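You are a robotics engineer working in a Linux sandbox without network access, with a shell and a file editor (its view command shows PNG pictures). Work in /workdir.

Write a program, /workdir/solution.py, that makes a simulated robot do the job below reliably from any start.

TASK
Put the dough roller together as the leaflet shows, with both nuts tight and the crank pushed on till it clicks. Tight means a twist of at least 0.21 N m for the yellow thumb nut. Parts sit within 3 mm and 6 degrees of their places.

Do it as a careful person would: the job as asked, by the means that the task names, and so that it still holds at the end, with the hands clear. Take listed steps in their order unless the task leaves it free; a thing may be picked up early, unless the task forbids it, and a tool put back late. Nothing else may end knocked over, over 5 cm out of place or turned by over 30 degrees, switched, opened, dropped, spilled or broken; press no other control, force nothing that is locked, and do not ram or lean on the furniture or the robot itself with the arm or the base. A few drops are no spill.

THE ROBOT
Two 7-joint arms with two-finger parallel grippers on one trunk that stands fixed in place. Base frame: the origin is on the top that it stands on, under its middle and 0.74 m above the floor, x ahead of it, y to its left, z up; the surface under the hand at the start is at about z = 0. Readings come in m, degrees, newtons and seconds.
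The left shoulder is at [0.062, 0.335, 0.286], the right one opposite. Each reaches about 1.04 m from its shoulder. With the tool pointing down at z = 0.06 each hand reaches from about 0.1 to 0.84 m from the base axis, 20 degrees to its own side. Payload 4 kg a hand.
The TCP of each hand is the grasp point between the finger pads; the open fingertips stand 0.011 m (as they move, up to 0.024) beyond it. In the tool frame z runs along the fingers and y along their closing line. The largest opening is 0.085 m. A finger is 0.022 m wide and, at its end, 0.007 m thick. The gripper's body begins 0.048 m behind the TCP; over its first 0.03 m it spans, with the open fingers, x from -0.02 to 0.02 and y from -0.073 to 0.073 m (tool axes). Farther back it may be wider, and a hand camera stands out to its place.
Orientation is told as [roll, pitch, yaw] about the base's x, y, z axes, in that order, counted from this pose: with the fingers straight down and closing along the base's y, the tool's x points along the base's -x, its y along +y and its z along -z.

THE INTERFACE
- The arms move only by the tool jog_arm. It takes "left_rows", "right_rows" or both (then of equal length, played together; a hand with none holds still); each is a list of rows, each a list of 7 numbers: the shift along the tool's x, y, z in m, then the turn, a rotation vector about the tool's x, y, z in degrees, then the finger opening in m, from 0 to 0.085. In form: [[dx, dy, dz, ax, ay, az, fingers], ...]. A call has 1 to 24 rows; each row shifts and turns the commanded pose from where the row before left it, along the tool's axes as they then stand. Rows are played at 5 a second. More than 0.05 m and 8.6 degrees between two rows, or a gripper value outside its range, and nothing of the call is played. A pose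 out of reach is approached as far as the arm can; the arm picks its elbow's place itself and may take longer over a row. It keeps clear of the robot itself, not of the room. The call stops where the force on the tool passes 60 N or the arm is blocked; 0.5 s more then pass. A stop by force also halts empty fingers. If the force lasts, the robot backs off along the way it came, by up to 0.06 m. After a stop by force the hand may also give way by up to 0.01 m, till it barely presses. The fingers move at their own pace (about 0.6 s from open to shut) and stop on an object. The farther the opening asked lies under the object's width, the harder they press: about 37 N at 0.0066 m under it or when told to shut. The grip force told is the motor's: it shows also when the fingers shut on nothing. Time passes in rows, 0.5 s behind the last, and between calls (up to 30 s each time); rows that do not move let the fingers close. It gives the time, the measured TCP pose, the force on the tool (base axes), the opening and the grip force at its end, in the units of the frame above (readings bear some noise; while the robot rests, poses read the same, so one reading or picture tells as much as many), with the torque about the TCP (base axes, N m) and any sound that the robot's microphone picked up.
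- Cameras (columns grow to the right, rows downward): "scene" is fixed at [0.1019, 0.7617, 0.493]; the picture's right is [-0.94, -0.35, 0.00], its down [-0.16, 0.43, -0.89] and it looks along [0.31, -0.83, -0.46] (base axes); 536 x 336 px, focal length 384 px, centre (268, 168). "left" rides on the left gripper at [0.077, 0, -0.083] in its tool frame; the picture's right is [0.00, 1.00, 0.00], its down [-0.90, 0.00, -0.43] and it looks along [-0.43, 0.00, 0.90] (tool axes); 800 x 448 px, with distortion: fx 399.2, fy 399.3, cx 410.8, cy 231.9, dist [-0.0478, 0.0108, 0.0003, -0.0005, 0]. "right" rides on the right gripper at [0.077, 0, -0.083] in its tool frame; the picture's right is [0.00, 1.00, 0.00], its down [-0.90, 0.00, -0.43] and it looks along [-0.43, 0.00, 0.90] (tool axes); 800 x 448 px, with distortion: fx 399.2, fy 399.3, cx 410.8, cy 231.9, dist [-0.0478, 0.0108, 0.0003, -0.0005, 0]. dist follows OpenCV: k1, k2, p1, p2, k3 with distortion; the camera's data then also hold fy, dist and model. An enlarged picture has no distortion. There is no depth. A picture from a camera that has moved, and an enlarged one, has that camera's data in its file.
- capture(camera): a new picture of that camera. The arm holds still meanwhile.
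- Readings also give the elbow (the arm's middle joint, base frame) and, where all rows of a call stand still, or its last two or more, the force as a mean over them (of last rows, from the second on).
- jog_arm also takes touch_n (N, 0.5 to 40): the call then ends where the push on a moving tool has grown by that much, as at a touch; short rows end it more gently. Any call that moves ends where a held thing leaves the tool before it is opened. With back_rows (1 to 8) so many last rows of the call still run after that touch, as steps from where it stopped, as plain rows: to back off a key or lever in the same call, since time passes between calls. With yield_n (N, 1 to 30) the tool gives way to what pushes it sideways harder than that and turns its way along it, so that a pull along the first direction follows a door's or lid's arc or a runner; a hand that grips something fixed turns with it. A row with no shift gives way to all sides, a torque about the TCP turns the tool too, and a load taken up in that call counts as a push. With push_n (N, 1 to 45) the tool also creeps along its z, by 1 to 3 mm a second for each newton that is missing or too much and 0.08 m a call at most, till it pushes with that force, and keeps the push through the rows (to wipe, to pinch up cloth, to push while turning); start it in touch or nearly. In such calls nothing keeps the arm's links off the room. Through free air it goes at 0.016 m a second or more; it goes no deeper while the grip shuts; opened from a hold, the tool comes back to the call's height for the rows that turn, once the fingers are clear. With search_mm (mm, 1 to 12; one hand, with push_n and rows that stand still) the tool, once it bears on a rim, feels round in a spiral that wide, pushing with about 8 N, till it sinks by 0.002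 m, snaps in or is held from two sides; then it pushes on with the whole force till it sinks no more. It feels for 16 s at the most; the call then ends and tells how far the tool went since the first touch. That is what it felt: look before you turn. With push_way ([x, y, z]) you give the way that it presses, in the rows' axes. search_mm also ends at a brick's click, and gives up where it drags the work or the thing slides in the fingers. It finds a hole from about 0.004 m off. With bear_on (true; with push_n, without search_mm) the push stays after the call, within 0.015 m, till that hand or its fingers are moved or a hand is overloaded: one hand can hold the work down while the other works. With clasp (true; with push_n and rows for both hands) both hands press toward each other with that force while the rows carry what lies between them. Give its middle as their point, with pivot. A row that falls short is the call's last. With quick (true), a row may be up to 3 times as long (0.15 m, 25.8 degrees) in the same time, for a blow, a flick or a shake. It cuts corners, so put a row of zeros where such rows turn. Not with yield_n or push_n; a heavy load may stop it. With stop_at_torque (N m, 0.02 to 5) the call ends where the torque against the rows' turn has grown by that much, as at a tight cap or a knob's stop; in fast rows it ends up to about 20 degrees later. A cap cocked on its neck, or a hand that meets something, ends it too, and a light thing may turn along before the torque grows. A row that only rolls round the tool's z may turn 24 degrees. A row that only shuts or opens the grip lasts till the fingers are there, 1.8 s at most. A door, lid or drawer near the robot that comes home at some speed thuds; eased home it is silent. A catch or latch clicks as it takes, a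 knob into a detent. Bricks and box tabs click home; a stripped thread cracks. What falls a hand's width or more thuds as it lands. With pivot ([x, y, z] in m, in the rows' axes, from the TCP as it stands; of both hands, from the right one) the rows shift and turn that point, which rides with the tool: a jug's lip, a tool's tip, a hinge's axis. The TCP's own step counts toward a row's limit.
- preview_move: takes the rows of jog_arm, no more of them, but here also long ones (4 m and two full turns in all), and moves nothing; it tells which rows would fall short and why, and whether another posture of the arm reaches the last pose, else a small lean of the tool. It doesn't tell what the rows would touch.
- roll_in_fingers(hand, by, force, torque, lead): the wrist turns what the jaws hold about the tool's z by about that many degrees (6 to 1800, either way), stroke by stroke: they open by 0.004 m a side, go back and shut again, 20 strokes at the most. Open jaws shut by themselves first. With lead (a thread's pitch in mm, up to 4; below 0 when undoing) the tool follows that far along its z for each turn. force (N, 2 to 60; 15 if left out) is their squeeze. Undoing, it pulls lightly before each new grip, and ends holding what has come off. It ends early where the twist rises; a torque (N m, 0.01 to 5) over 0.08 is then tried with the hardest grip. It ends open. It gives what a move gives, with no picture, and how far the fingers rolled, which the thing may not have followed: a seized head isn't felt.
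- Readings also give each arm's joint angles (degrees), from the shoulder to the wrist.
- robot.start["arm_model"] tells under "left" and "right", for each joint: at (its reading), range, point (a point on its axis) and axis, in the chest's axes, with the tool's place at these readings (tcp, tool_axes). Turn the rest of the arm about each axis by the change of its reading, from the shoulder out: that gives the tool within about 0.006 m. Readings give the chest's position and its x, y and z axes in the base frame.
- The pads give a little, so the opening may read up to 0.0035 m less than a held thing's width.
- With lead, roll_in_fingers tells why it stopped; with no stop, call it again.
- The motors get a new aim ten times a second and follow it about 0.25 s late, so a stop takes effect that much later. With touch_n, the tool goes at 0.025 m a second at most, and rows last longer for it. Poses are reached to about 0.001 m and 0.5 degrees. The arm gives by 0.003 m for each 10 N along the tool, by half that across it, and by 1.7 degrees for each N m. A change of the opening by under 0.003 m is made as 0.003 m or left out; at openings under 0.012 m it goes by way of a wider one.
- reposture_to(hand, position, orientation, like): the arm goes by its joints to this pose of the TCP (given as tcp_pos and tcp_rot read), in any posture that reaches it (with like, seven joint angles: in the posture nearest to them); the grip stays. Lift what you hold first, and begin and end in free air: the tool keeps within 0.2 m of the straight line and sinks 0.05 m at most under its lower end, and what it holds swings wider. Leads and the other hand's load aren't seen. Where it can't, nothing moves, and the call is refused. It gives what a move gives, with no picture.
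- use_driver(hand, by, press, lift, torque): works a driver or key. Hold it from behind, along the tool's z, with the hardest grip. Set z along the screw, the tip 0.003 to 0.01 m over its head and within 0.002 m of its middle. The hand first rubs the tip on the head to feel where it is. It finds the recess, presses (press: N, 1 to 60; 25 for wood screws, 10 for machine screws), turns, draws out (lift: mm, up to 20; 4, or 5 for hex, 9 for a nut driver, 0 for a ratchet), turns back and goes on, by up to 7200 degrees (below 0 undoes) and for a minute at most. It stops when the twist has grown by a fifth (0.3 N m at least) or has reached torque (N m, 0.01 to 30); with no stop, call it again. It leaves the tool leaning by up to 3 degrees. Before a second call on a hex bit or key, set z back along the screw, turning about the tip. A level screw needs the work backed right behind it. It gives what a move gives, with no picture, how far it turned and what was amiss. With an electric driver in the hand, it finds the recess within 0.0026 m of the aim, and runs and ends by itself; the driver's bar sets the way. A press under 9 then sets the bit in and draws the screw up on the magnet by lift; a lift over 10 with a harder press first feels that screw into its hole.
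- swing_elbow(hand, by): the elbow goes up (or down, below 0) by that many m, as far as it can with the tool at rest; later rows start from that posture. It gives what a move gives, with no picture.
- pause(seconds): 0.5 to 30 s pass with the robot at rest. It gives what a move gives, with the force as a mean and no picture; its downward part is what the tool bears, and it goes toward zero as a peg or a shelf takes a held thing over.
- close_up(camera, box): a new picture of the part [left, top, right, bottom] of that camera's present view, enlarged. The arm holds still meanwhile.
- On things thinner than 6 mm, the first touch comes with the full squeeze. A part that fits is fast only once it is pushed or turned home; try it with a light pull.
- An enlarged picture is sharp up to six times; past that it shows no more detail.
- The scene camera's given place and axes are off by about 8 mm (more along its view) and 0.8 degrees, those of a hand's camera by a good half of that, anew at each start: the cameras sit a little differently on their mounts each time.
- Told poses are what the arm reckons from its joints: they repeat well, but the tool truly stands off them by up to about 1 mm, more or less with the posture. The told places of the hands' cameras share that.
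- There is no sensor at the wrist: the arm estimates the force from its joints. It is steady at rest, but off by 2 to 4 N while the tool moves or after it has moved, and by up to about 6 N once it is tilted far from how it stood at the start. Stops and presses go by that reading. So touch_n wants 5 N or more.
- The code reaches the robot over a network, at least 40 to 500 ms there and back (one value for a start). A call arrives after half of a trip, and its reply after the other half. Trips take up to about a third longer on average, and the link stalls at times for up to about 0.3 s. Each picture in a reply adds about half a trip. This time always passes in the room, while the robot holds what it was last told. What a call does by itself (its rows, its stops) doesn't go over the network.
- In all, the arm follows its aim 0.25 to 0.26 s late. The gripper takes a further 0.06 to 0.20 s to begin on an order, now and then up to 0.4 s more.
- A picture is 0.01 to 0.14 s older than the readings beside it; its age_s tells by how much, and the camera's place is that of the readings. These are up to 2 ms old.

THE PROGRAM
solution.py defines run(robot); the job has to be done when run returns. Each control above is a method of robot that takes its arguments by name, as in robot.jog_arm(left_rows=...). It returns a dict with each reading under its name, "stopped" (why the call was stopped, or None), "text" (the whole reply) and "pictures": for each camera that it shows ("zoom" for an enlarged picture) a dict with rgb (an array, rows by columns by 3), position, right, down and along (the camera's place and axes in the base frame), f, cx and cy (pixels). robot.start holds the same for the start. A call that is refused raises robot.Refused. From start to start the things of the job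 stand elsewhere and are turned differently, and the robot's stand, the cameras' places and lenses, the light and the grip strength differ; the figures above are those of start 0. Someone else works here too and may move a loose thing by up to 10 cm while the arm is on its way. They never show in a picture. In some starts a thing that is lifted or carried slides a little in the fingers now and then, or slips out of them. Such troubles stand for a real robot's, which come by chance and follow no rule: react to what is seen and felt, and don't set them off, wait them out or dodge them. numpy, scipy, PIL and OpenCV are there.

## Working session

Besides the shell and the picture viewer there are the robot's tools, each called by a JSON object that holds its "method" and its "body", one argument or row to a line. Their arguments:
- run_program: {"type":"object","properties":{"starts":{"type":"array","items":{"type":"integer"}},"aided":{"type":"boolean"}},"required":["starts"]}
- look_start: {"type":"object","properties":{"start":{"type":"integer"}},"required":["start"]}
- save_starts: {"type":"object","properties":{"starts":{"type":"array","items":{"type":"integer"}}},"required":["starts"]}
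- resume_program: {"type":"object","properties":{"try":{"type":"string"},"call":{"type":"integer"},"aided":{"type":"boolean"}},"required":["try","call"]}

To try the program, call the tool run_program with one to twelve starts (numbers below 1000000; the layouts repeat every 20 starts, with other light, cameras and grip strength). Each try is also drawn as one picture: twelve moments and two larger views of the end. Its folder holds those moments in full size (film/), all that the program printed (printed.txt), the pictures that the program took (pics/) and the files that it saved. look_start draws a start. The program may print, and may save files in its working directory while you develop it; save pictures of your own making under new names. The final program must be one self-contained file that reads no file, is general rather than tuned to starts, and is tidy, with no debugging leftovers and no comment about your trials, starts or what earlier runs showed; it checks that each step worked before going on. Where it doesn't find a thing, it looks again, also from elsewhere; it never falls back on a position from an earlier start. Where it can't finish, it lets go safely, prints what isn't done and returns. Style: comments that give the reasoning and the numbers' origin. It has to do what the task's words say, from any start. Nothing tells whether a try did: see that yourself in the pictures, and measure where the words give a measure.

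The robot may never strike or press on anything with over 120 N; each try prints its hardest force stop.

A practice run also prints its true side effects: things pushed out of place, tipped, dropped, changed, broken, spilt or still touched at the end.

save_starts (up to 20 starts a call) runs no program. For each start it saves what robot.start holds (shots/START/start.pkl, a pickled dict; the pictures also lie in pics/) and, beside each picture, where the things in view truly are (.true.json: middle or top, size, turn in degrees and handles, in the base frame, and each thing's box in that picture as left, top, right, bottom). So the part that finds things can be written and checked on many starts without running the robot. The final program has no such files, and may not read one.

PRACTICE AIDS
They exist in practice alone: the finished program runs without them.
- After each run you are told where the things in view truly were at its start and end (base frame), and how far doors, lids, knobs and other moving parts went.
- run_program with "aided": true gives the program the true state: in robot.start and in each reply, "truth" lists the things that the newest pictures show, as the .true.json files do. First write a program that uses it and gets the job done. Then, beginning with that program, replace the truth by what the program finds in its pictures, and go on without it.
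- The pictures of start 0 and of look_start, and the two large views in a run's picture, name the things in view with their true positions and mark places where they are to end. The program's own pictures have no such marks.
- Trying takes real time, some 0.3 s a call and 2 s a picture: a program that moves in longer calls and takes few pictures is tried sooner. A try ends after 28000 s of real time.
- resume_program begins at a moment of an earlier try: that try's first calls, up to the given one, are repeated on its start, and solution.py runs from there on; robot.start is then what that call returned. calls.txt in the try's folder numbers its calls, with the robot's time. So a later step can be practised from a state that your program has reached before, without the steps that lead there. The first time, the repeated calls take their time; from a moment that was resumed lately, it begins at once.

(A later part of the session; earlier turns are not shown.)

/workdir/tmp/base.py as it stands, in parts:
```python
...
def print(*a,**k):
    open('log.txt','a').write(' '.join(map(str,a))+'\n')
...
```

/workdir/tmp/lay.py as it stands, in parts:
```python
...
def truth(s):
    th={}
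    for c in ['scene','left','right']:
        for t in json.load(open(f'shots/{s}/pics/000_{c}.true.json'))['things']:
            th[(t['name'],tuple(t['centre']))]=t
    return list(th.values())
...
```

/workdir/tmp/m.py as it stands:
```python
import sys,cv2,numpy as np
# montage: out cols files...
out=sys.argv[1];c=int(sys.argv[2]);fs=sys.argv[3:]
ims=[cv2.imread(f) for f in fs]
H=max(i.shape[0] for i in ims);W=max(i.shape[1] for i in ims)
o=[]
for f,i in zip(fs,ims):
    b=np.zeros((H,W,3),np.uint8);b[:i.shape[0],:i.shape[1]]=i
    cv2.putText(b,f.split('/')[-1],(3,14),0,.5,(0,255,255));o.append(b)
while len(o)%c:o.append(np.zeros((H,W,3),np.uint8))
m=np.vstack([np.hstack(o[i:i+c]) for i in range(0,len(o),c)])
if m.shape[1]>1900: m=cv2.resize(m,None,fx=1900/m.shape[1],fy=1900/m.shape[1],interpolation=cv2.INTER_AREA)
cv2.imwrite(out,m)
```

```bash
cd /workdir && cat tmp/base.py tmp/dev.py tmp/t1.py tmp/lay.py; sed -n 1,90p tmp/t4.py
```

```text
import numpy as np, cv2, pickle
from scipy.spatial.transform import Rotation as Rot
def print(*a,**k):
    open('log.txt','a').write(' '.join(map(str,a))+'\n')
R0=np.diag([-1.,1.,-1.])
def rpy2R(r): return Rot.from_euler('xyz',r,degrees=True).as_matrix()@R0
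def R2rpy(R): return Rot.from_matrix(R@R0).as_euler('xyz',degrees=True)
class Bot:
    def __init__(s,robot):
        s.r=robot; s.last=robot.start; s.n=0; s.fresh=None
        s.g={h:min(.085,robot.start[h+'_grip_width']) for h in('left','right')}
    def pose(s,h): return np.array(s.last[h+'_tcp_pos']),rpy2R(s.last[h+'_tcp_rot'])
    def rows(s,h,p,R,g=None,step=.04,astep=8):
        p0,Ra=s.pose(h); g=s.g[h] if g is None else g
        rv=Rot.from_matrix(Ra.T@R).as_rotvec(degrees=True)
        n=max(1,int(np.ceil(max(np.linalg.norm(p-p0)/step,np.linalg.norm(rv)/astep))))
        rows=[];Rc=Ra
        for i in range(n):
            rows.append([*map(float,Rc.T@(p-p0)/n),*map(float,rv/n),g]); Rc=Rc@Rot.from_rotvec(rv/n,degrees=True).as_matrix()
        return rows
    def go(s,h,p,rpy=None,g=None,step=.04,astep=8,R=None,**k):
        R=rpy2R(rpy) if R is None else R
        rows=s.rows(h,np.array(p,float),R,g,step,astep)
        if g is not None: s.g[h]=g
        for i in range(0,len(rows),24):
            s.last=s.r.jog_arm(**{h+'_rows':rows[i:i+24]},**k)
            if s.last['stopped']: print('STOP',s.last['stopped']);break
        print(h,'->',np.round(p,4),np.round(R2rpy(R),1),'got',s.last[h+'_tcp_pos'],s.last[h+'_tcp_rot'],s.last[h+'_contact_force'],s.last[h+'_grip_width'],'t',s.last['time'])
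        return s.last
    def snap(s,h,name,box=None):
        if s.fresh is not s.last: s.last=s.fresh=s.r.pause(seconds=1.5)
        if box is None: r=s.r.capture(camera=h); pic=r['pictures'][h]
        else: r=s.r.close_up(camera=h,box=box); pic=r['pictures']['zoom']
        r['read']={k:v for k,v in s.last.items() if k.startswith(h)}
        pickle.dump(r,open(name+'.pkl','wb'))
        return r
CAMP=np.array([0.077,0,-0.083]); CAMR=np.array([[0,1,0],[-0.9022,0,-0.4313],[-0.4313,0,0.9022]])
def lookpose(target,dist,az,el):
    """camera at dist from target, looking along azimuth az, el degrees downward"""
    R=rpy2R([0,-(64.45-el),az])
    al=R@CAMR[2]
    return np.array(target)-al*dist-R@CAMP,R
def proj(pic,P):
    c=np.array([pic['right'],pic['down'],pic['along']])@(np.array(P)-pic['position'])
    return pic['cx']+pic['f']*c[0]/c[2],pic['cy']+pic['f']*c[1]/c[2],c[2]
def zoom(b,h,name,P,half):
    p,R=b.pose(h); c=CAMR@(R.T@(np.array(P)-p)-CAMP)
    x=410.8+399.2*c[0]/c[2];y=231.9+399.2*c[1]/c[2]; w=399*half/c[2]
    return b.snap(h,name,[max(0,int(x-w*1.78)),max(0,int(y-w)),min(800,int(x+w*1.78)),min(448,int(y+w))])
def rotv(v): return cv2.Rodrigues(np.asarray(v,float))[0]
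class Kin:
    def __init__(s,start,h):
        m=start['arm_model'][h]; s.h=h; s.side=1 if h=='left' else -1
        s.pt=np.array(m['point'])+start['chest position']; s.ax=np.array(m['axis']); s.ax/=np.linalg.norm(s.ax,axis=1)[:,None]
        s.at=np.radians(m['at']); s.tcp=np.array(m['tcp'])+start['chest position']; s.R=Rot.from_matrix(np.array(m['tool_axes']).T).as_matrix(); s.lim=np.radians(m['range'])
    def fk(s,q):
        R=np.eye(3);t=np.zeros(3);pts=[];ax=[]
        for i in range(7):
            pts.append(R@s.pt[i]+t);ax.append(R@s.ax[i])
            Q=rotv(s.ax[i]*(q[i]-s.at[i]));t=R@(s.pt[i]-Q@s.pt[i])+t;R=R@Q
        return R@s.tcp+t,R@s.R,np.array(pts),np.array(ax)
    def ik(s,p,R,q3=0):
        w=p-R[:,2]*.3095-s.pt[1]; az=np.arctan2(w[1],w[0])
        q=np.array([-s.side*az,.5,q3,1.6,0,1.,0.])
        _,Rq,_,ax=s.fk(q); q[6]=np.arctan2(np.cross(Rq[:,0],R[:,0])@ax[6],Rq[:,0]@R[:,0])
        for it in range(60):
            pq,Rq,pts,ax=s.fk(q)
            e=np.r_[p-pq,Rot.from_matrix(R@Rq.T).as_rotvec()]
            if np.abs(e).max()<1e-5:break
            J=np.vstack([np.cross(ax,pq-pts).T,ax.T]); J[:,2]=0
            d=J.T@np.linalg.solve(J@J.T+1e-5*np.eye(6),e); q+=d*min(1,.4/np.abs(d).max())
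        return (q+np.pi)%(2*np.pi)-np.pi
def repo(b,h,p,R):
    k=Kin(b.r.start,h);q=np.degrees(k.ik(np.array(p,float),R))
    try:
        t=b.last['time']
        b.last=b.r.reposture_to(hand=h,position=[float(x) for x in p],orientation=[float(x) for x in R2rpy(R)],like=[float(x) for x in q])
        print('repo',h,np.round(p,4),np.round(R2rpy(R),1),np.round(q,1),'got',b.last[h+'_tcp_pos'],b.last[h+'_tcp_rot'],b.last[h+'_joint angles'],b.last['stopped'],round(b.last['time']-t,1))
    except b.r.Refused as e: print('refused',h,p,R2rpy(R),np.round(q,1),e)
import sys,glob,pickle,json,os
exec(open('/workdir/src/a_geom.py').read());exec(open('/workdir/src/c_view.py').read())
np.set_printoptions(precision=3,suppress=True,linewidth=200)
def loadpic(f): return list(pickle.load(open(f,'rb'))['pictures'].values())[0]
def draw(v,bodies,scale=1,crop=None,col=(255,0,255)):
    im=np.clip(v.rgb,0,255).astype(np.uint8)[:,:,::-1]
    P=[]
    for sh,T in bodies:
        p,n=outline(v,sh,T,600)
        if len(p):P.append(v.project(apply(T,p)))
    P=np.vstack(P) if P else np.zeros((0,2))
    o=np.zeros(2)
    if crop and len(P):
        c=(P.min(0)+P.max(0))/2;r=(P.max(0)-P.min(0)).max()*.65;scale=crop/2/r;o=c-r
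        im=cv2.warpAffine(im,np.array([[scale,0,-o[0]*scale],[0,scale,-o[1]*scale]]),(crop,crop),flags=cv2.INTER_CUBIC)
    else: im=cv2.warpAffine(im,np.array([[scale,0,0],[0,scale,0.]]),(int(im.shape[1]*scale),int(im.shape[0]*scale)))
    for q in (P-o)*scale: cv2.circle(im,(int(q[0]*8),int(q[1]*8)),7,col,-1,cv2.LINE_AA,3)
    return im
def sheet(ims,c,out='/workdir/tmp/a.png'):
    H=max(i.shape[0] for i in ims);W=max(i.shape[1] for i in ims)
    o=[np.pad(i,((0,H-i.shape[0]),(0,W-i.shape[1]),(0,0))) for i in ims]
    while len(o)%c:o.append(np.zeros((H,W,3),np.uint8))
    m=np.vstack([np.hstack(o[i:i+c]) for i in range(0,len(o),c)])
    if m.shape[1]>1900: m=cv2.resize(m,None,fx=1900/m.shape[1],fy=1900/m.shape[1],interpolation=cv2.INTER_AREA)
    cv2.imwrite(out,m)
def dimfit(make,dims,groups,free,reaches=(6,4,3,2.5,2.5),camslack=None,verbose=True):
    """groups: list of [views,pose,slack]; each group has own pose. dims dict; free names"""
    dims=dict(dims)
    for reach in reaches:
        sh=make(**dims);shs={k:make(**{**dims,k:dims[k]+.1}) for k in free}
        n=len(free)+6*len(groups);N=np.zeros((n,n));b=np.zeros(n);N[:len(free),:len(free)]=np.eye(len(free))/4
        q=[]
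        for gi,g in enumerate(groups):
            views,T,sl=g;o=len(free)+6*gi;N[o:o+6,o:o+6]+=np.eye(6)
            for v in views:
                m=Match(v,sh,T,reach,600)
                if not len(m.points):continue
                gap,bel=m.misfit(T,reach*.4);px=v.project(apply(T,m.points));q.append(m.misfit(T,1.5)[1].mean())
                J=np.zeros((len(px),n));J[:,o:o+6]=m.gradient(T)@sl
                from scipy.spatial import cKDTree
                for j,k in enumerate(free):
                    p2,n2=outline(v,shs[k],T,600);px2=v.project(apply(T,p2))
                    d,i=cKDTree(np.c_[px2,n2*200]).query(np.c_[px,m.normals*200])
                    dd=((px2[i]-px)*m.normals).sum(1)/.1;lim=v.f*MM/apply(inv(v.pose)@T,m.points)[:,2]*1.5
                    J[:,j]=np.where((d<12)&(np.abs(dd)<lim),dd,0)
                N+=(J*bel[:,None]).T@J;b+=(J*bel[:,None]).T@gap
        x=np.linalg.solve(N,b)
        for j,k in enumerate(free):dims[k]+=x[j]
        for gi,g in enumerate(groups):g[1]=nudged(g[1],g[2]@x[len(free)+6*gi:len(free)+6*gi+6])
    sd=np.sqrt(np.diag(np.linalg.inv(N)))
    if verbose:print({k:(round(float(dims[k]),2),round(float(sd[j]),2)) for j,k in enumerate(free)},'q',np.round(q,2))
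    return dims
from dev import *
def frame(bh=10,xs=22,gap=13.5,out=29.5,yi=65,yo=79,top=148,sill=40,sr=4,st=168,tr=3,tc=2,bx0=-72,bx1=-60,bx2=-22,byi=34,byo=46,bt=80,bb=72,px=-65,py=40,pr=3.5,pt=88,ptr=2.3,pc=3,r=1,br=1.5,hx=80,hy=92):
    S=[box((-hx,hx),(-hy,hy),(0,bh),br)]
    for s in(1,-1):
        ys=(s*yi,s*yo)
        S+=[box((xs-out,xs+out),ys,(bh-2,sill),r)]
        for e in(1,-1):S+=[box((xs+e*gap,xs+e*out),ys,(sill-2,top),r)]
        S+=[lathe(2,(xs-s*(gap+out)/2,s*(yi+yo)/2,0),[(top,sr),(st-tc,sr),(st,tr)],'steel')]
        S+=[box((bx0,bx1),(s*byi,s*byo),(bh-2,bt),r),box((bx0,bx2),(s*byi,s*byo),(bb,bt),r),lathe(2,(px,s*py,0),[(bt,pr),(pt-pc,pr),(pt,ptr)],'steel')]
    return Shape(S)
if __name__=='__main__':
    V=[View(loadpic(f)) for f in sorted(glob.glob('runs/006_start2[01]/*_c[0-4].pkl')) if 'start20' in f or f[-5]!='4']
    G=[]
    sh=frame()
    for i,v in enumerate(V):
        T,q=fit([v],sh,shift(.315,-.04 if i<10 else -.14,0),spread(10,5,1,1),12);G.append([[v],T,spread(10,5,1,1)])
    sheet([draw(g[0][0],[(sh,g[1])]) for g in G[:4]+G[8:10]],2)
    import inspect
    d={k:p.default for k,p in inspect.signature(frame).parameters.items()};d.update(yi=68,yo=82,py=42,byi=36,byo=48)
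    sh=frame(**d)
    for i,g in enumerate(G): g[1],q=fit(g[0],sh,shift(.315,-.04 if i<10 else -.14,0),spread(10,5,1,1),10)
    free=[k for k in d if k not in('br',)]
    d=dimfit(frame,d,G,free,(8,6,4,3,2.5,2.5));sh=frame(**d)
    pickle.dump(d,open('tmp/fd.pkl','wb'))
    sheet([draw(g[0][0],[(sh,g[1])]) for g in G[:4]+G[8:10]],2)
    for g in G:print(g[1][:3,3]*1000,rotvec(g[1]))
import json,pickle,numpy as np,cv2
def truth(s):
    th={}
    for c in ['scene','left','right']:
        for t in json.load(open(f'shots/{s}/pics/000_{c}.true.json'))['things']:
            th[(t['name'],tuple(t['centre']))]=t
    return list(th.values())
if __name__=='__main__':
    ims=[]
    for s in range(20):
        T=truth(s)
        im=np.full((300,460,3),255,np.uint8)
        P=lambda x,y:(int(230-y*350),int(270-x*350))
        for t in T:
            c=t['centre'];sz=t['size'];a=np.radians(t['yaw'])
            sx,sy=sz[0],sz[1]
            if 'roller' in t['name'] and t['tilt']>45: sy=sz[2]
            if t['name']=='crank': sy=sz[2]
            u=np.array([np.cos(a),np.sin(a)]);v=np.array([-u[1],u[0]])
            pts=np.array([P(*(np.array(c[:2])+i*u*sx/2+j*v*sy/2)) for i,j in [(1,1),(1,-1),(-1,-1),(-1,1)]])
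            col={'whi':(150,150,150),'red':(0,0,255),'blu':(255,0,0),'yel':(0,200,220),'dou':(0,140,0),'cra':(0,0,0),'top':(200,0,200),'fee':(200,200,0)}.get(t['name'][:3],(40,90,150))
            cv2.polylines(im,[pts],True,col,1,cv2.LINE_AA)
        for y in (.33,-.33): cv2.circle(im,P(.06,y),16,(0,0,0),1)
        cv2.circle(im,P(0,0),3,(0,0,0),1)
        cv2.putText(im,f'{s} n={len(T)}',(5,15),0,.5,(0,0,0))
        ims.append(im)
    cv2.imwrite('tmp/lay.png',np.vstack([np.hstack(ims[i*4:i*4+4]) for i in range(5)]))
    for n in ['dough roller frame','leaflet','crank','roller rest','top plate','feed table']:
        print(n,[ (t['centre'][0],t['centre'][1],t['yaw']) for s in range(20) for t in truth(s) if t['name']==n])
    A=np.array([t['centre'] for s in range(20) for t in truth(s) if 'block' in t['name'] or 'nut' in t['name']]);print(A.min(0),A.max(0))
from dev import *
O={h:Optics(*o) for h,o in pickle.load(open('tmp/O.pkl','rb')).items()}
def block(h=27,top=1,bot=0,w=18,t=11.5,ti=7.6,c=13,ch=2,cc=2,nw=8,nd=6,nb=3,bw=7,bd=6):
    S=[]
    for half,ys,k in((w,(ti,t),ch),(w,(-ti,-t),ch),(c,(-ti,ti),cc)):
        for s in(1,-1):
            x0=max(nw if top else 0,bw if bot else 0)
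            o=[(half,k),(half,h-k),(half-k,h),(half-k,0)]
            o+=[(nw,h),(nb,h-nd)] if top else [(0,h)]
            o+=[(bw,0),(nb,bd)] if bot else [(0,0)]
            S.append(slab([(s*x,z) for x,z in o],ys))
        if top or bot:S.append(box((-nb,nb),ys,(bd if bot else 0,h-nd if top else h)))
    return Shape(S)
def plate(hx=31,hy=87,t=5,px=22,py=76,hr=4.7,gx=6,gy=28,gh=29,gr=1.5):
    return Shape([box((-hx,hx),(-hy,hy),(0,t),0,'steel'),box((-gx,gx),(-gy,gy),(t-1.5,gh),gr,'dark')],[(2,1,(-s*px,s*py,t),hr) for s in(1,-1)])
def feed(hx=34,hy=62,t=5,wt=5,wh=26,wx=28,px=-19,py=40.5,hr=4.7):
    return Shape([box((-hx,hx),(-hy,hy),(0,t))]+[box((-hx,wx),(s*hy,s*(hy-wt)),(t-1,wh),.5) for s in(1,-1)],[(2,1,(px,s*py,t),hr) for s in(1,-1)])
def nut(r=14.5,z0=7,h=18,r2=9,hr=4.2):
    return Shape([lathe(2,(0,0,0),[(z0,r),(h,r)]),lathe(2,(0,0,0),[(0,r2),(z0,r2)])],[(2,1,(0,0,h),hr)])
def crank(r=12,L=25,a0=-20,aw=7,az=57,arm=50,gr=12,g1=-70,gc=5,gr2=8,br=6):
    return Shape([lathe(1,(0,0,0),[(0,r),(-L,r)],'steel'),box((-aw,aw),(a0,-L),(0,-az),.5,'steel'),lathe(1,(0,0,-arm),[(-L,gr2),(-L-gc,gr),(g1+gc,gr),(g1,gr2)],'dark')],[(1,1,(0,0,0),br)])
def steel(R=19.6,L=63,c=2,r=6,e0=89,e1=-119,c0=-100,c1=-104,cr=8.5,tr=5.5,tc=3,tt=3.5):
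    return Shape([lathe(1,(0,0,0),[(-L,R-c),(-L+c,R),(L-c,R),(L,R-c)]),lathe(1,(0,0,0),[(L,r),(e0,r)]),lathe(1,(0,0,0),[(-L,r),(c0,r)]),lathe(1,(0,0,0),[(c0,cr),(c1,cr)]),lathe(1,(0,0,0),[(c1,tr),(e1+tc,tr),(e1,tt)])])
def wood(R=19.6,L=63,c=2,r=6,e0=89):
    return Shape([lathe(1,(0,0,0),[(-L,R-c),(-L+c,R),(L-c,R),(L,R-c)],'wood'),lathe(1,(0,0,0),[(L,r),(e0,r)]),lathe(1,(0,0,0),[(-L,r),(-e0,r)])])
import inspect
def go(n,h,make,T,over={},fixed=(),reaches=(14,10,8,6,4,4)):
    d={k:p.default for k,p in inspect.signature(make).parameters.items()};d.update(over);sh=make(**d)
    V=[View(loadpic(f),O[h]) for f in sorted(glob.glob(f'runs/007_start0/{n}_?*.pkl'))]
    T,q=fit(V,sh,T,spread(3,.5,0.3,3),4)
    G=[[[v for v in V if np.linalg.norm(v.told[:3,3]-u.told[:3,3])<.01],T,spread(.1,.1,0.05,.1)] for i,u in enumerate(V) if i==0 or np.linalg.norm(V[i-1].told[:3,3]-u.told[:3,3])>.01]
    for g in G:g[1],_=fit(g[0],sh,T,spread(.7,.7,.05,.2),1.5)
    print(n,T[:3,3]*1000,rotvec(T))
    d=dimfit(make,d,G,[k for k in d if k not in fixed],reaches);sh=make(**d)
    return [draw(g[0][0],[(sh,g[1])],crop=470) for g in G]
if __name__=='__main__':
    ims=go('white','right',block,shift(.141,-.175)@turn(z=110),{},('top','bot','bw','bd'))
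    ims+=go('red','left',block,shift(.195,.188)@turn(z=-46),dict(h=43,bot=1),('top','bot'))
    ims+=go('blue','left',block,shift(.274,.334)@turn(z=117),dict(h=29,top=0,bot=1),('top','bot','nw','nd'))
    ims+=go('nut','right',nut,shift(.491,-.495))
    sheet(ims,4)
    ims=go('plate','right',plate,shift(.298,-.367)@turn(z=100))
    ims+=go('feed','right',feed,shift(.469,-.094)@turn(z=-25))
    ims+=go('crank','right',crank,shift(.556,-.252,.012)@turn(z=-9)@shift(-.025,.035)@turn(y=-90))
    ims+=go('rest','left',steel,shift(.403,.21,.034)@turn(z=13)@shift(0,.015))
    go('rest','left',wood,shift(.478,.242,.034)@turn(z=13))
    sheet(ims,4,'tmp/b.png')
```

View /workdir/start0/pics/000_scene.png

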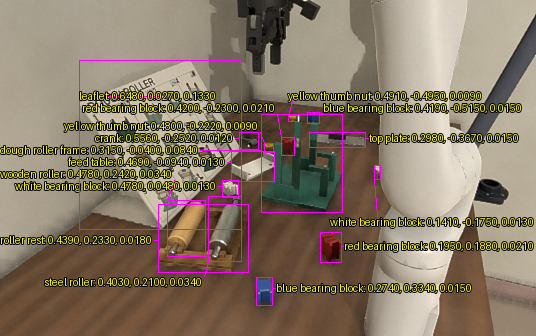

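```bash
cd /workdir && ls runs/003_start0/pics runs/006_start20 runs/005_start0 runs/004_start0; python3 - <<'E'
import sys;sys.path.insert(0,'tmp')
from lay import *
for t in truth(0): print(t)
import pickle
s=pickle.load(open('shots/0/start.pkl','rb'));print(s['arm_model']);print(s.keys())
E
```

```text
runs/003_start0/pics:
000_left.json
000_left.png
000_right.json
000_right.png
000_scene.json
000_scene.png
002_left.json
002_left.png
003_zoom.json
003_zoom.png
004_zoom.json
004_zoom.png
005_zoom.json
005_zoom.png
006_zoom.json
006_zoom.png
007_zoom.json
007_zoom.png
008_zoom.json
008_zoom.png
009_zoom.json
009_zoom.png
010_zoom.json
010_zoom.png
011_zoom.json
011_zoom.png
012_zoom.json
012_zoom.png
013_zoom.json
013_zoom.png
014_zoom.json
014_zoom.png

runs/004_start0:
blue_-63_45.pkl
blue_-63_45.png
blue_0_90.pkl
blue_0_90.png
blue_27_45.pkl
blue_27_45.png
calls.txt
crank_0_55.pkl
crank_0_55.png
crank_0_90.pkl
crank_0_90.png
crank_80_45.pkl
crank_80_45.png
f_fr.pkl
f_fr.png
f_fr0.pkl
f_fr0.png
f_fr1.pkl
f_fr1.png
f_fr2.pkl
f_fr2.png
f_fr3.pkl
f_fr3.png
f_fr4.pkl
f_fr4.png
f_le.pkl
f_le.png
f_le0.pkl
f_le0.png
f_le1.pkl
f_le1.png
f_le2.pkl
f_le2.png
f_le20.pkl
f_le20.png
f_le21.pkl
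f_le21.png
f_le22.pkl
f_le22.png
f_le23.pkl
f_le23.png
f_le24.pkl
f_le24.png
f_le3.pkl
f_le3.png
f_le4.pkl
f_le4.png
f_top.pkl
f_top.png
f_top0.pkl
f_top0.png
f_top1.pkl
f_top1.png
f_top2.pkl
f_top2.png
f_top3.pkl
f_top3.png
f_top4.pkl
f_top4.png
feed_0_90.pkl
feed_0_90.png
feed_30_60.pkl
feed_30_60.png
feed_80_50.pkl
feed_80_50.png
film
film.png
nut_0_55.pkl
nut_0_55.png
nut_0_90.pkl
nut_0_90.png
nut_80_45.pkl
nut_80_45.png
pics
plate_0_55.pkl
plate_0_55.png
plate_0_90.pkl
plate_0_90.png
plate_80_45.pkl
plate_80_45.png
printed.txt
red_-63_45.pkl
red_-63_45.png
red_0_90.pkl
red_0_90.png
red_27_45.pkl
red_27_45.png
rest_-63_45.pkl
rest_-63_45.png
rest_0_90.pkl
rest_0_90.png
rest_27_45.pkl
rest_27_45.png
solution.py
white_-30_60.pkl
white_-30_60.png
white_-90_60.pkl
white_-90_60.png
white_0_90.pkl
white_0_90.png

runs/005_start0:
calls.txt
film
film.png
g_front.pkl
g_front.png
g_front23.pkl
g_front23.png
g_front40.pkl
g_front40.png
g_own23.pkl
g_own23.png
g_own40.pkl
g_own40.png
g_side.pkl
g_side.png
g_side23.pkl
g_side23.png
mast1.pkl
mast1.png
mast2.pkl
mast2.png
pics
printed.txt
solution.py

runs/006_start20:
calls.txt
film
film.png
leaf.pkl
leaf.png
left_c0.pkl
left_c0.png
left_c1.pkl
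left_c1.png
left_c2.pkl
left_c2.png
left_c3.pkl
left_c3.png
left_c4.pkl
left_c4.png
left_s0.pkl
left_s0.png
left_s1.pkl
left_s1.png
pics
printed.txt
right_c0.pkl
right_c0.png
right_c1.pkl
right_c1.png
right_c2.pkl
right_c2.png
right_c3.pkl
right_c3.png
right_c4.pkl
right_c4.png
right_s0.pkl
right_s0.png
right_s1.pkl
right_s1.png
solution.py
{'name': 'white bearing block', 'centre': [0.478, 0.048, 0.013], 'size': [0.023, 0.036, 0.027], 'yaw': 60.0, 'tilt': 0, 'foot_top_z': [0.0, 0.027], 'box': [673, 114, 724, 156]}
{'name': 'white bearing block', 'centre': [0.141, -0.175, 0.013], 'size': [0.023, 0.036, 0.027], 'yaw': 20.0, 'tilt': 0, 'foot_top_z': [0.0, 0.027]}
{'name': 'red bearing block', 'centre': [0.195, 0.188, 0.021], 'size': [0.023, 0.036, 0.043], 'yaw': -136.0, 'tilt': 0, 'foot_top_z': [0.0, 0.043]}
{'name': 'red bearing block', 'centre': [0.42, -0.23, 0.021], 'size': [0.023, 0.036, 0.043], 'yaw': -102.0, 'tilt': 0, 'foot_top_z': [0.0, 0.043], 'box': [439, 58, 474, 102]}
{'name': 'blue bearing block', 'centre': [0.274, 0.334, 0.015], 'size': [0.023, 0.036, 0.029], 'yaw': 27.0, 'tilt': 0, 'foot_top_z': [0.0, 0.029]}
{'name': 'blue bearing block', 'centre': [0.419, -0.515, 0.015], 'size': [0.023, 0.036, 0.029], 'yaw': 158.0, 'tilt': 0, 'foot_top_z': [0.0, 0.029], 'box': [155, 64, 205, 103]}
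{'name': 'steel roller', 'centre': [0.403, 0.21, 0.034], 'size': [0.039, 0.039, 0.208], 'yaw': 13.0, 'tilt': 90, 'foot_top_z': [0.014, 0.054], 'box': [776, 72, 829, 97]}
{'name': 'wooden roller', 'centre': [0.478, 0.242, 0.034], 'size': [0.039, 0.039, 0.178], 'yaw': 13.0, 'tilt': 90, 'foot_top_z': [0.014, 0.054], 'box': [792, 131, 830, 169]}
{'name': 'top plate', 'centre': [0.298, -0.367, 0.015], 'size': [0.174, 0.062, 0.029], 'yaw': 10.0, 'tilt': 0, 'foot_top_z': [0.0, 0.029], 'box': [290, -9, 366, 50]}
{'name': 'feed table', 'centre': [0.469, -0.094, 0.013], 'size': [0.124, 0.068, 0.026], 'yaw': -115.0, 'tilt': 0, 'foot_top_z': [0.0, 0.026], 'box': [510, 71, 645, 174]}
{'name': 'crank', 'centre': [0.556, -0.252, 0.012], 'size': [0.074, 0.024, 0.07], 'yaw': -9.0, 'tilt': 89, 'foot_top_z': [-0.001, 0.025], 'box': [399, 172, 468, 230]}
{'name': 'yellow thumb nut', 'centre': [0.491, -0.495, 0.009], 'size': [0.03, 0.03, 0.018], 'yaw': 108.0, 'tilt': 0, 'foot_top_z': [0.0, 0.018], 'box': [200, 136, 231, 165]}
{'name': 'yellow thumb nut', 'centre': [0.48, -0.222, 0.009], 'size': [0.03, 0.03, 0.018], 'yaw': -86.0, 'tilt': 0, 'foot_top_z': [0.0, 0.018], 'box': [446, 122, 475, 152]}
{'name': 'dough roller frame', 'centre': [0.315, -0.04, 0.084], 'size': [0.184, 0.16, 0.168], 'yaw': -90.0, 'tilt': 0, 'foot_top_z': [0.0, 0.168], 'box': [548, -8, 828, 59]}
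{'name': 'roller rest', 'centre': [0.439, 0.233, 0.018], 'size': [0.17, 0.14, 0.036], 'yaw': -77.0, 'tilt': 0, 'foot_top_z': [0.0, 0.036], 'box': [769, 41, 830, 179]}
{'name': 'leaflet', 'centre': [0.648, 0.027, 0.133], 'size': [0.42, 0.193, 0.265], 'yaw': -89.0, 'tilt': 0, 'foot_top_z': [0.0, 0.265], 'box': [477, 188, 830, 473]}
{'left': {'at': [22.76, 14.07, -22.05, 86.44, 5.32, 80.43, 134.94], 'range': [[-175.0, 175.0], [-126.0, 126.0], [-175.0, 175.0], [2.0, 145.0], [-175.0, 175.0], [-117.0, 117.0], [-175.0, 175.0]], 'point': [[0.06, 0.33, -0.1283], [0.0621, 0.335, 0.0], [0.1117, 0.3211, 0.2041], [0.1545, 0.2967, 0.4088], [0.2952, 0.1466, 0.375], [0.3688, 0.0725, 0.3576], [0.3689, 0.0722, 0.1901]], 'axis': [[0.0, 0.0, -1.0], [0.3868, 0.9222, 0.0], [0.2242, -0.094, 0.97], [0.6944, 0.7138, -0.0913], [0.6964, -0.6985, -0.1647], [0.7082, 0.706, 0.0001], [0.0012, -0.001, -1.0]], 'slides': [False, False, False, False, False, False, False], 'tcp': [0.3691, 0.072, 0.0481], 'tool_axes': [[-1.0, 0.0004, -0.0012], [0.0004, 1.0, -0.001], [0.0012, -0.001, -1.0]]}, 'right': {'at': [-36.52, 26.04, -69.31, 79.94, 24.21, 90.16, 149.34], 'range': [[-175.0, 175.0], [-126.0, 126.0], [-175.0, 175.0], [2.0, 145.0], [-175.0, 175.0], [-117.0, 117.0], [-175.0, 175.0]], 'point': [[0.06, -0.33, -0.1283], [0.0568, -0.3343, 0.0], [0.1272, -0.3944, 0.1891], [0.1985, -0.4443, 0.3807], [0.375, -0.3333, 0.3842], [0.4661, -0.2793, 0.3847], [0.4661, -0.2789, 0.2172]], 'axis': [[0.0, 0.0, 1.0], [0.595, 0.8037, 0.0], [-0.3528, 0.2612, -0.8985], [-0.4653, 0.7841, 0.4107], [-0.8609, -0.5087, -0.0043], [-0.5087, 0.861, 0.0006], [-0.001, -0.0013, 1.0]], 'slides': [False, False, False, False, False, False, False], 'tcp': [0.4663, -0.2788, 0.0752], 'tool_axes': [[-1.0, 0.0014, -0.001], [0.0014, 1.0, 0.0013],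 [0.001, 0.0013, -1.0]]}}
dict_keys(['stopped', 'text', 'time', 'left_tcp_pos', 'left_tcp_rot', 'left_contact_force', 'left_moment', 'left_grip_width', 'left_grip_force', 'left_joint angles', 'left_elbow', 'right_tcp_pos', 'right_tcp_rot', 'right_contact_force', 'right_moment', 'right_grip_width', 'right_grip_force', 'right_joint angles', 'right_elbow', 'chest position', 'chest axes', 'pictures', 'arm_model'])
```

View /workdir/tmp/lay.png

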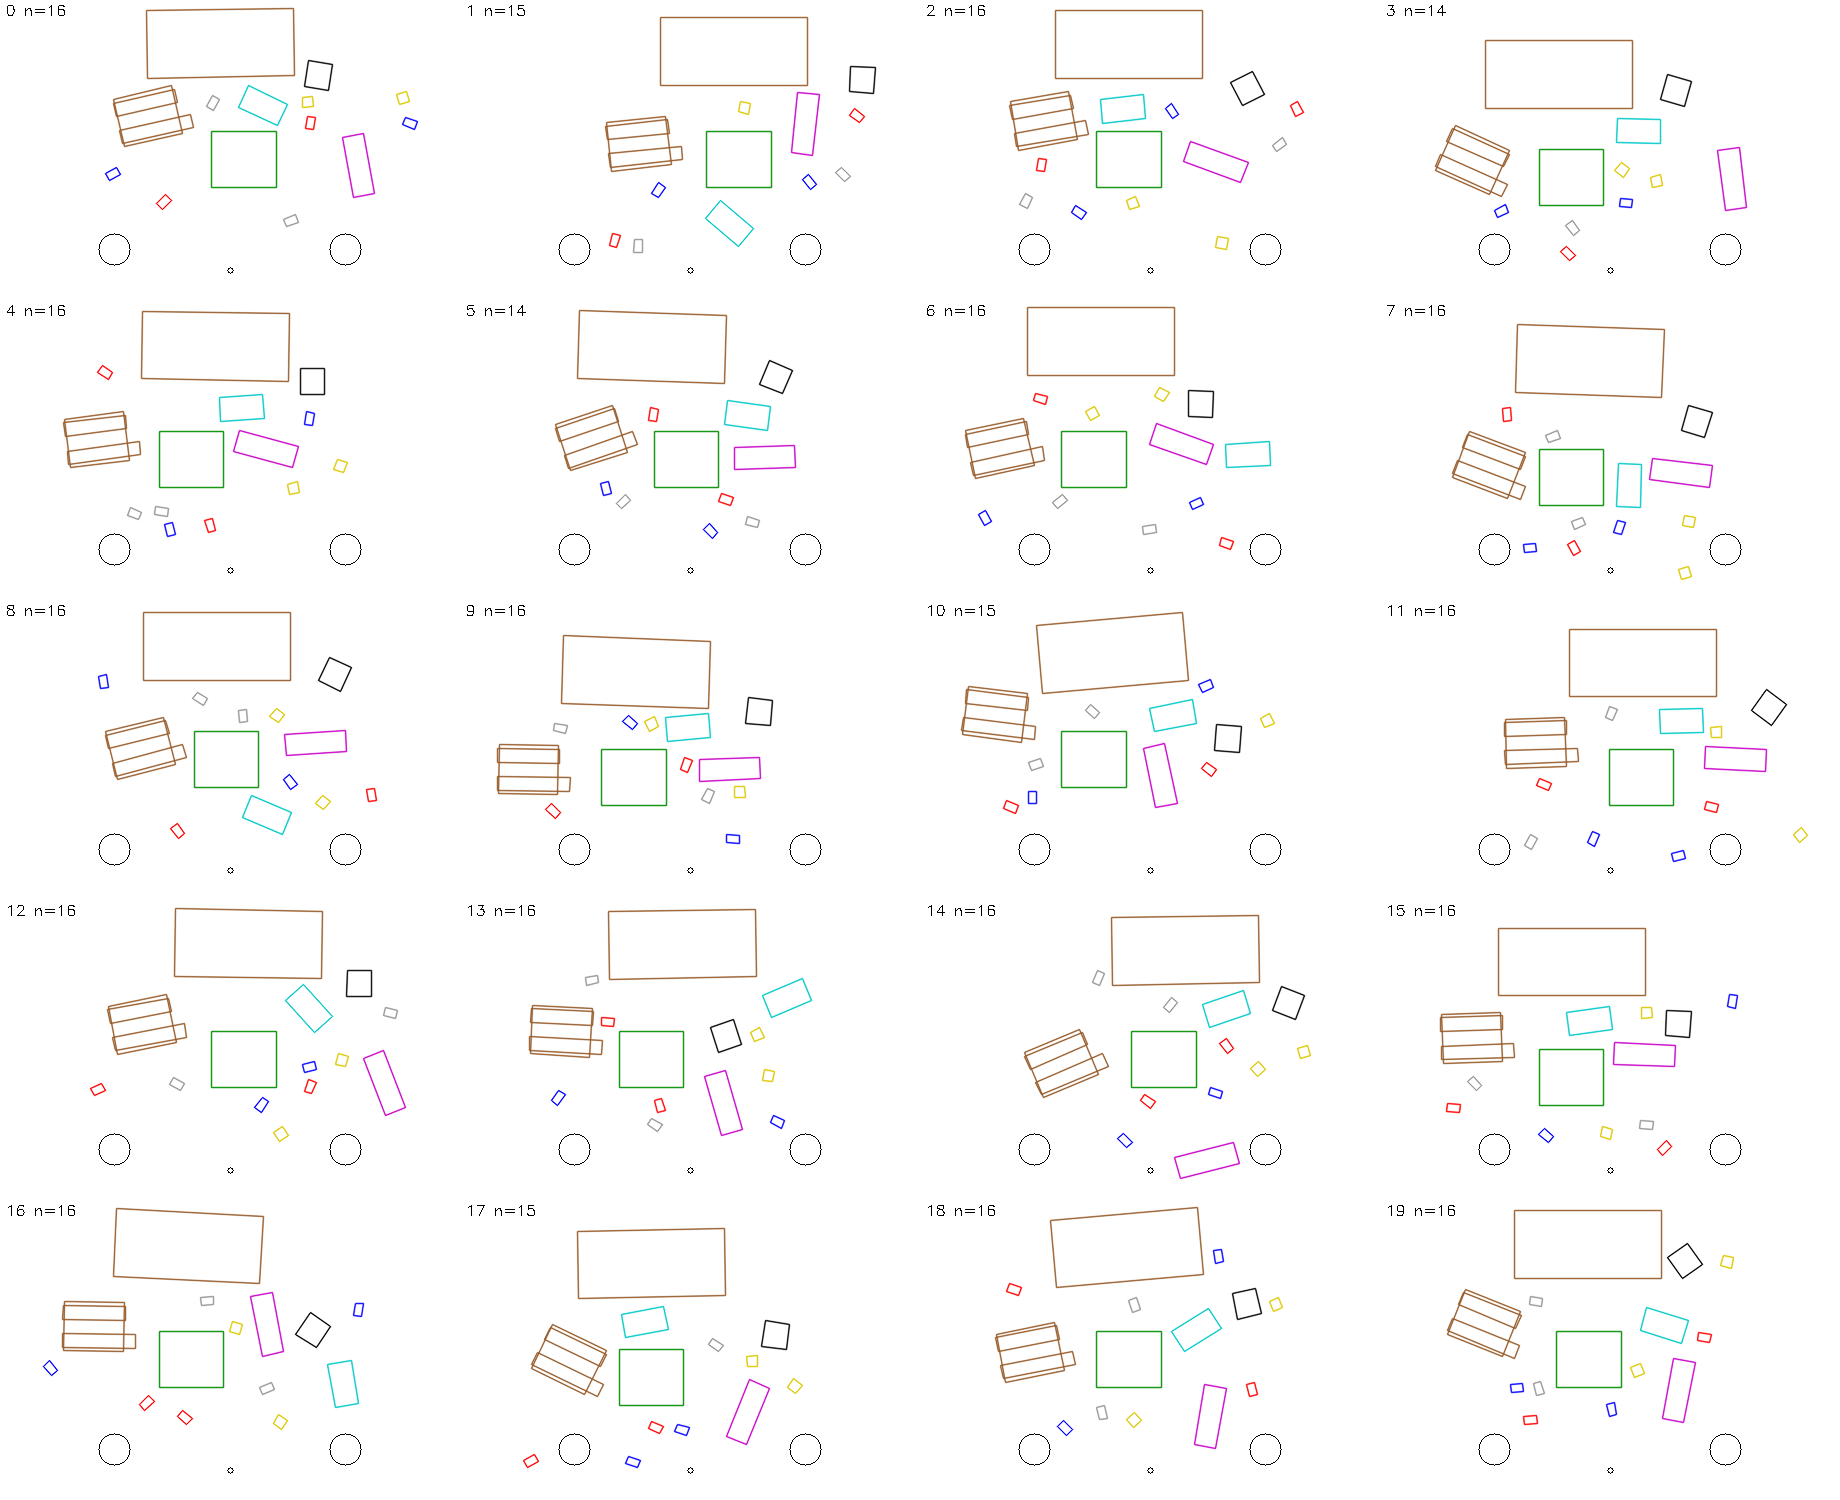

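View /workdir/runs/006_start20/leaf.png

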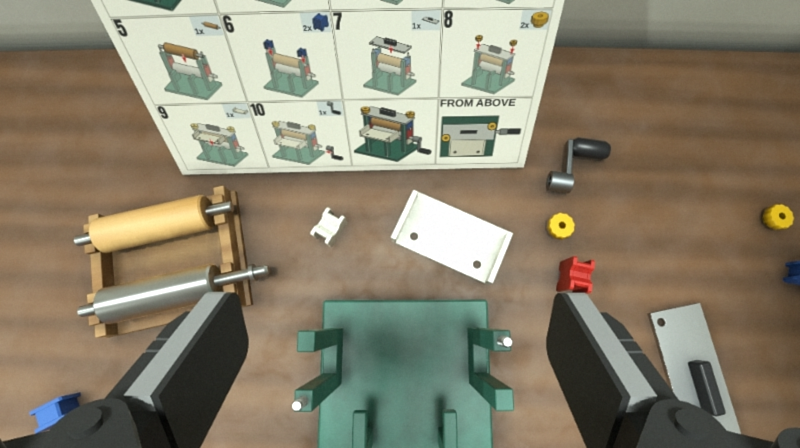

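```bash
cd /workdir && python3 tmp/m.py tmp/a.png 2 runs/006_start20/left_s0.png runs/006_start20/right_s0.png runs/006_start20/left_s1.png runs/006_start20/right_s1.png runs/006_start20/left_c0.png runs/006_start20/left_c4.png; cat runs/006_start20/solution.py | tail -30
```

```text
        w=p-R[:,2]*.3095-s.pt[1]; az=np.arctan2(w[1],w[0])
        q=np.array([-s.side*az,.5,q3,1.6,0,1.,0.])
        _,Rq,_,ax=s.fk(q); q[6]=np.arctan2(np.cross(Rq[:,0],R[:,0])@ax[6],Rq[:,0]@R[:,0])
        for it in range(60):
            pq,Rq,pts,ax=s.fk(q)
            e=np.r_[p-pq,Rot.from_matrix(R@Rq.T).as_rotvec()]
            if np.abs(e).max()<1e-5:break
            J=np.vstack([np.cross(ax,pq-pts).T,ax.T]); J[:,2]=0
            d=J.T@np.linalg.solve(J@J.T+1e-5*np.eye(6),e); q+=d*min(1,.4/np.abs(d).max())
        return (q+np.pi)%(2*np.pi)-np.pi
def repo(b,h,p,R):
    k=Kin(b.r.start,h);q=np.degrees(k.ik(np.array(p,float),R))
    try:
        t=b.last['time']
        b.last=b.r.reposture_to(hand=h,position=[float(x) for x in p],orientation=[float(x) for x in R2rpy(R)],like=[float(x) for x in q])
        print('repo',h,np.round(p,4),np.round(R2rpy(R),1),np.round(q,1),'got',b.last[h+'_tcp_pos'],b.last[h+'_tcp_rot'],b.last[h+'_joint angles'],b.last['stopped'],round(b.last['time']-t,1))
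    except b.r.Refused as e: print('refused',h,p,R2rpy(R),np.round(q,1),e)
def run(robot):
    b=Bot(robot)
    F=[np.array(t['centre']) for t in robot.start['truth'] if 'frame' in t['name']][0]*[1,1,0]
    park={'left':[0.33,0.40,0.40],'right':[0.33,-0.42,0.40]}
    for h in('left','right'): b.go(h,park[h],[0,0,0]) if 0 else repo(b,h,park[h],rpy2R([0,0,180]))
    for h,s in(('left',1),('right',-1)):
        p,R=lookpose([0.38,s*.25,0],.55,180,90);repo(b,h,p,R);b.snap(h,h+'_s0')
        p,R=lookpose([0.12,s*.25,0],.52,180,70);repo(b,h,p,R);b.snap(h,h+'_s1')
        for k,(d,az,el) in enumerate([(.3,180,64.45),(.3,90,64.45),(.3,270,64.45),(.3,180,90),(.3,180-s*50,45)]):
            p,R=lookpose(F+[.01,0,.12],d,az,el);repo(b,h,p,R);b.snap(h,f'{h}_c{k}',[140,20,680,322])
        if h=='left':
            repo(b,h,[F[0]+.05,F[1],.36],rpy2R([0,38,180]));b.snap(h,'leaf')
        repo(b,h,park[h],rpy2R([0,0,180]))
```

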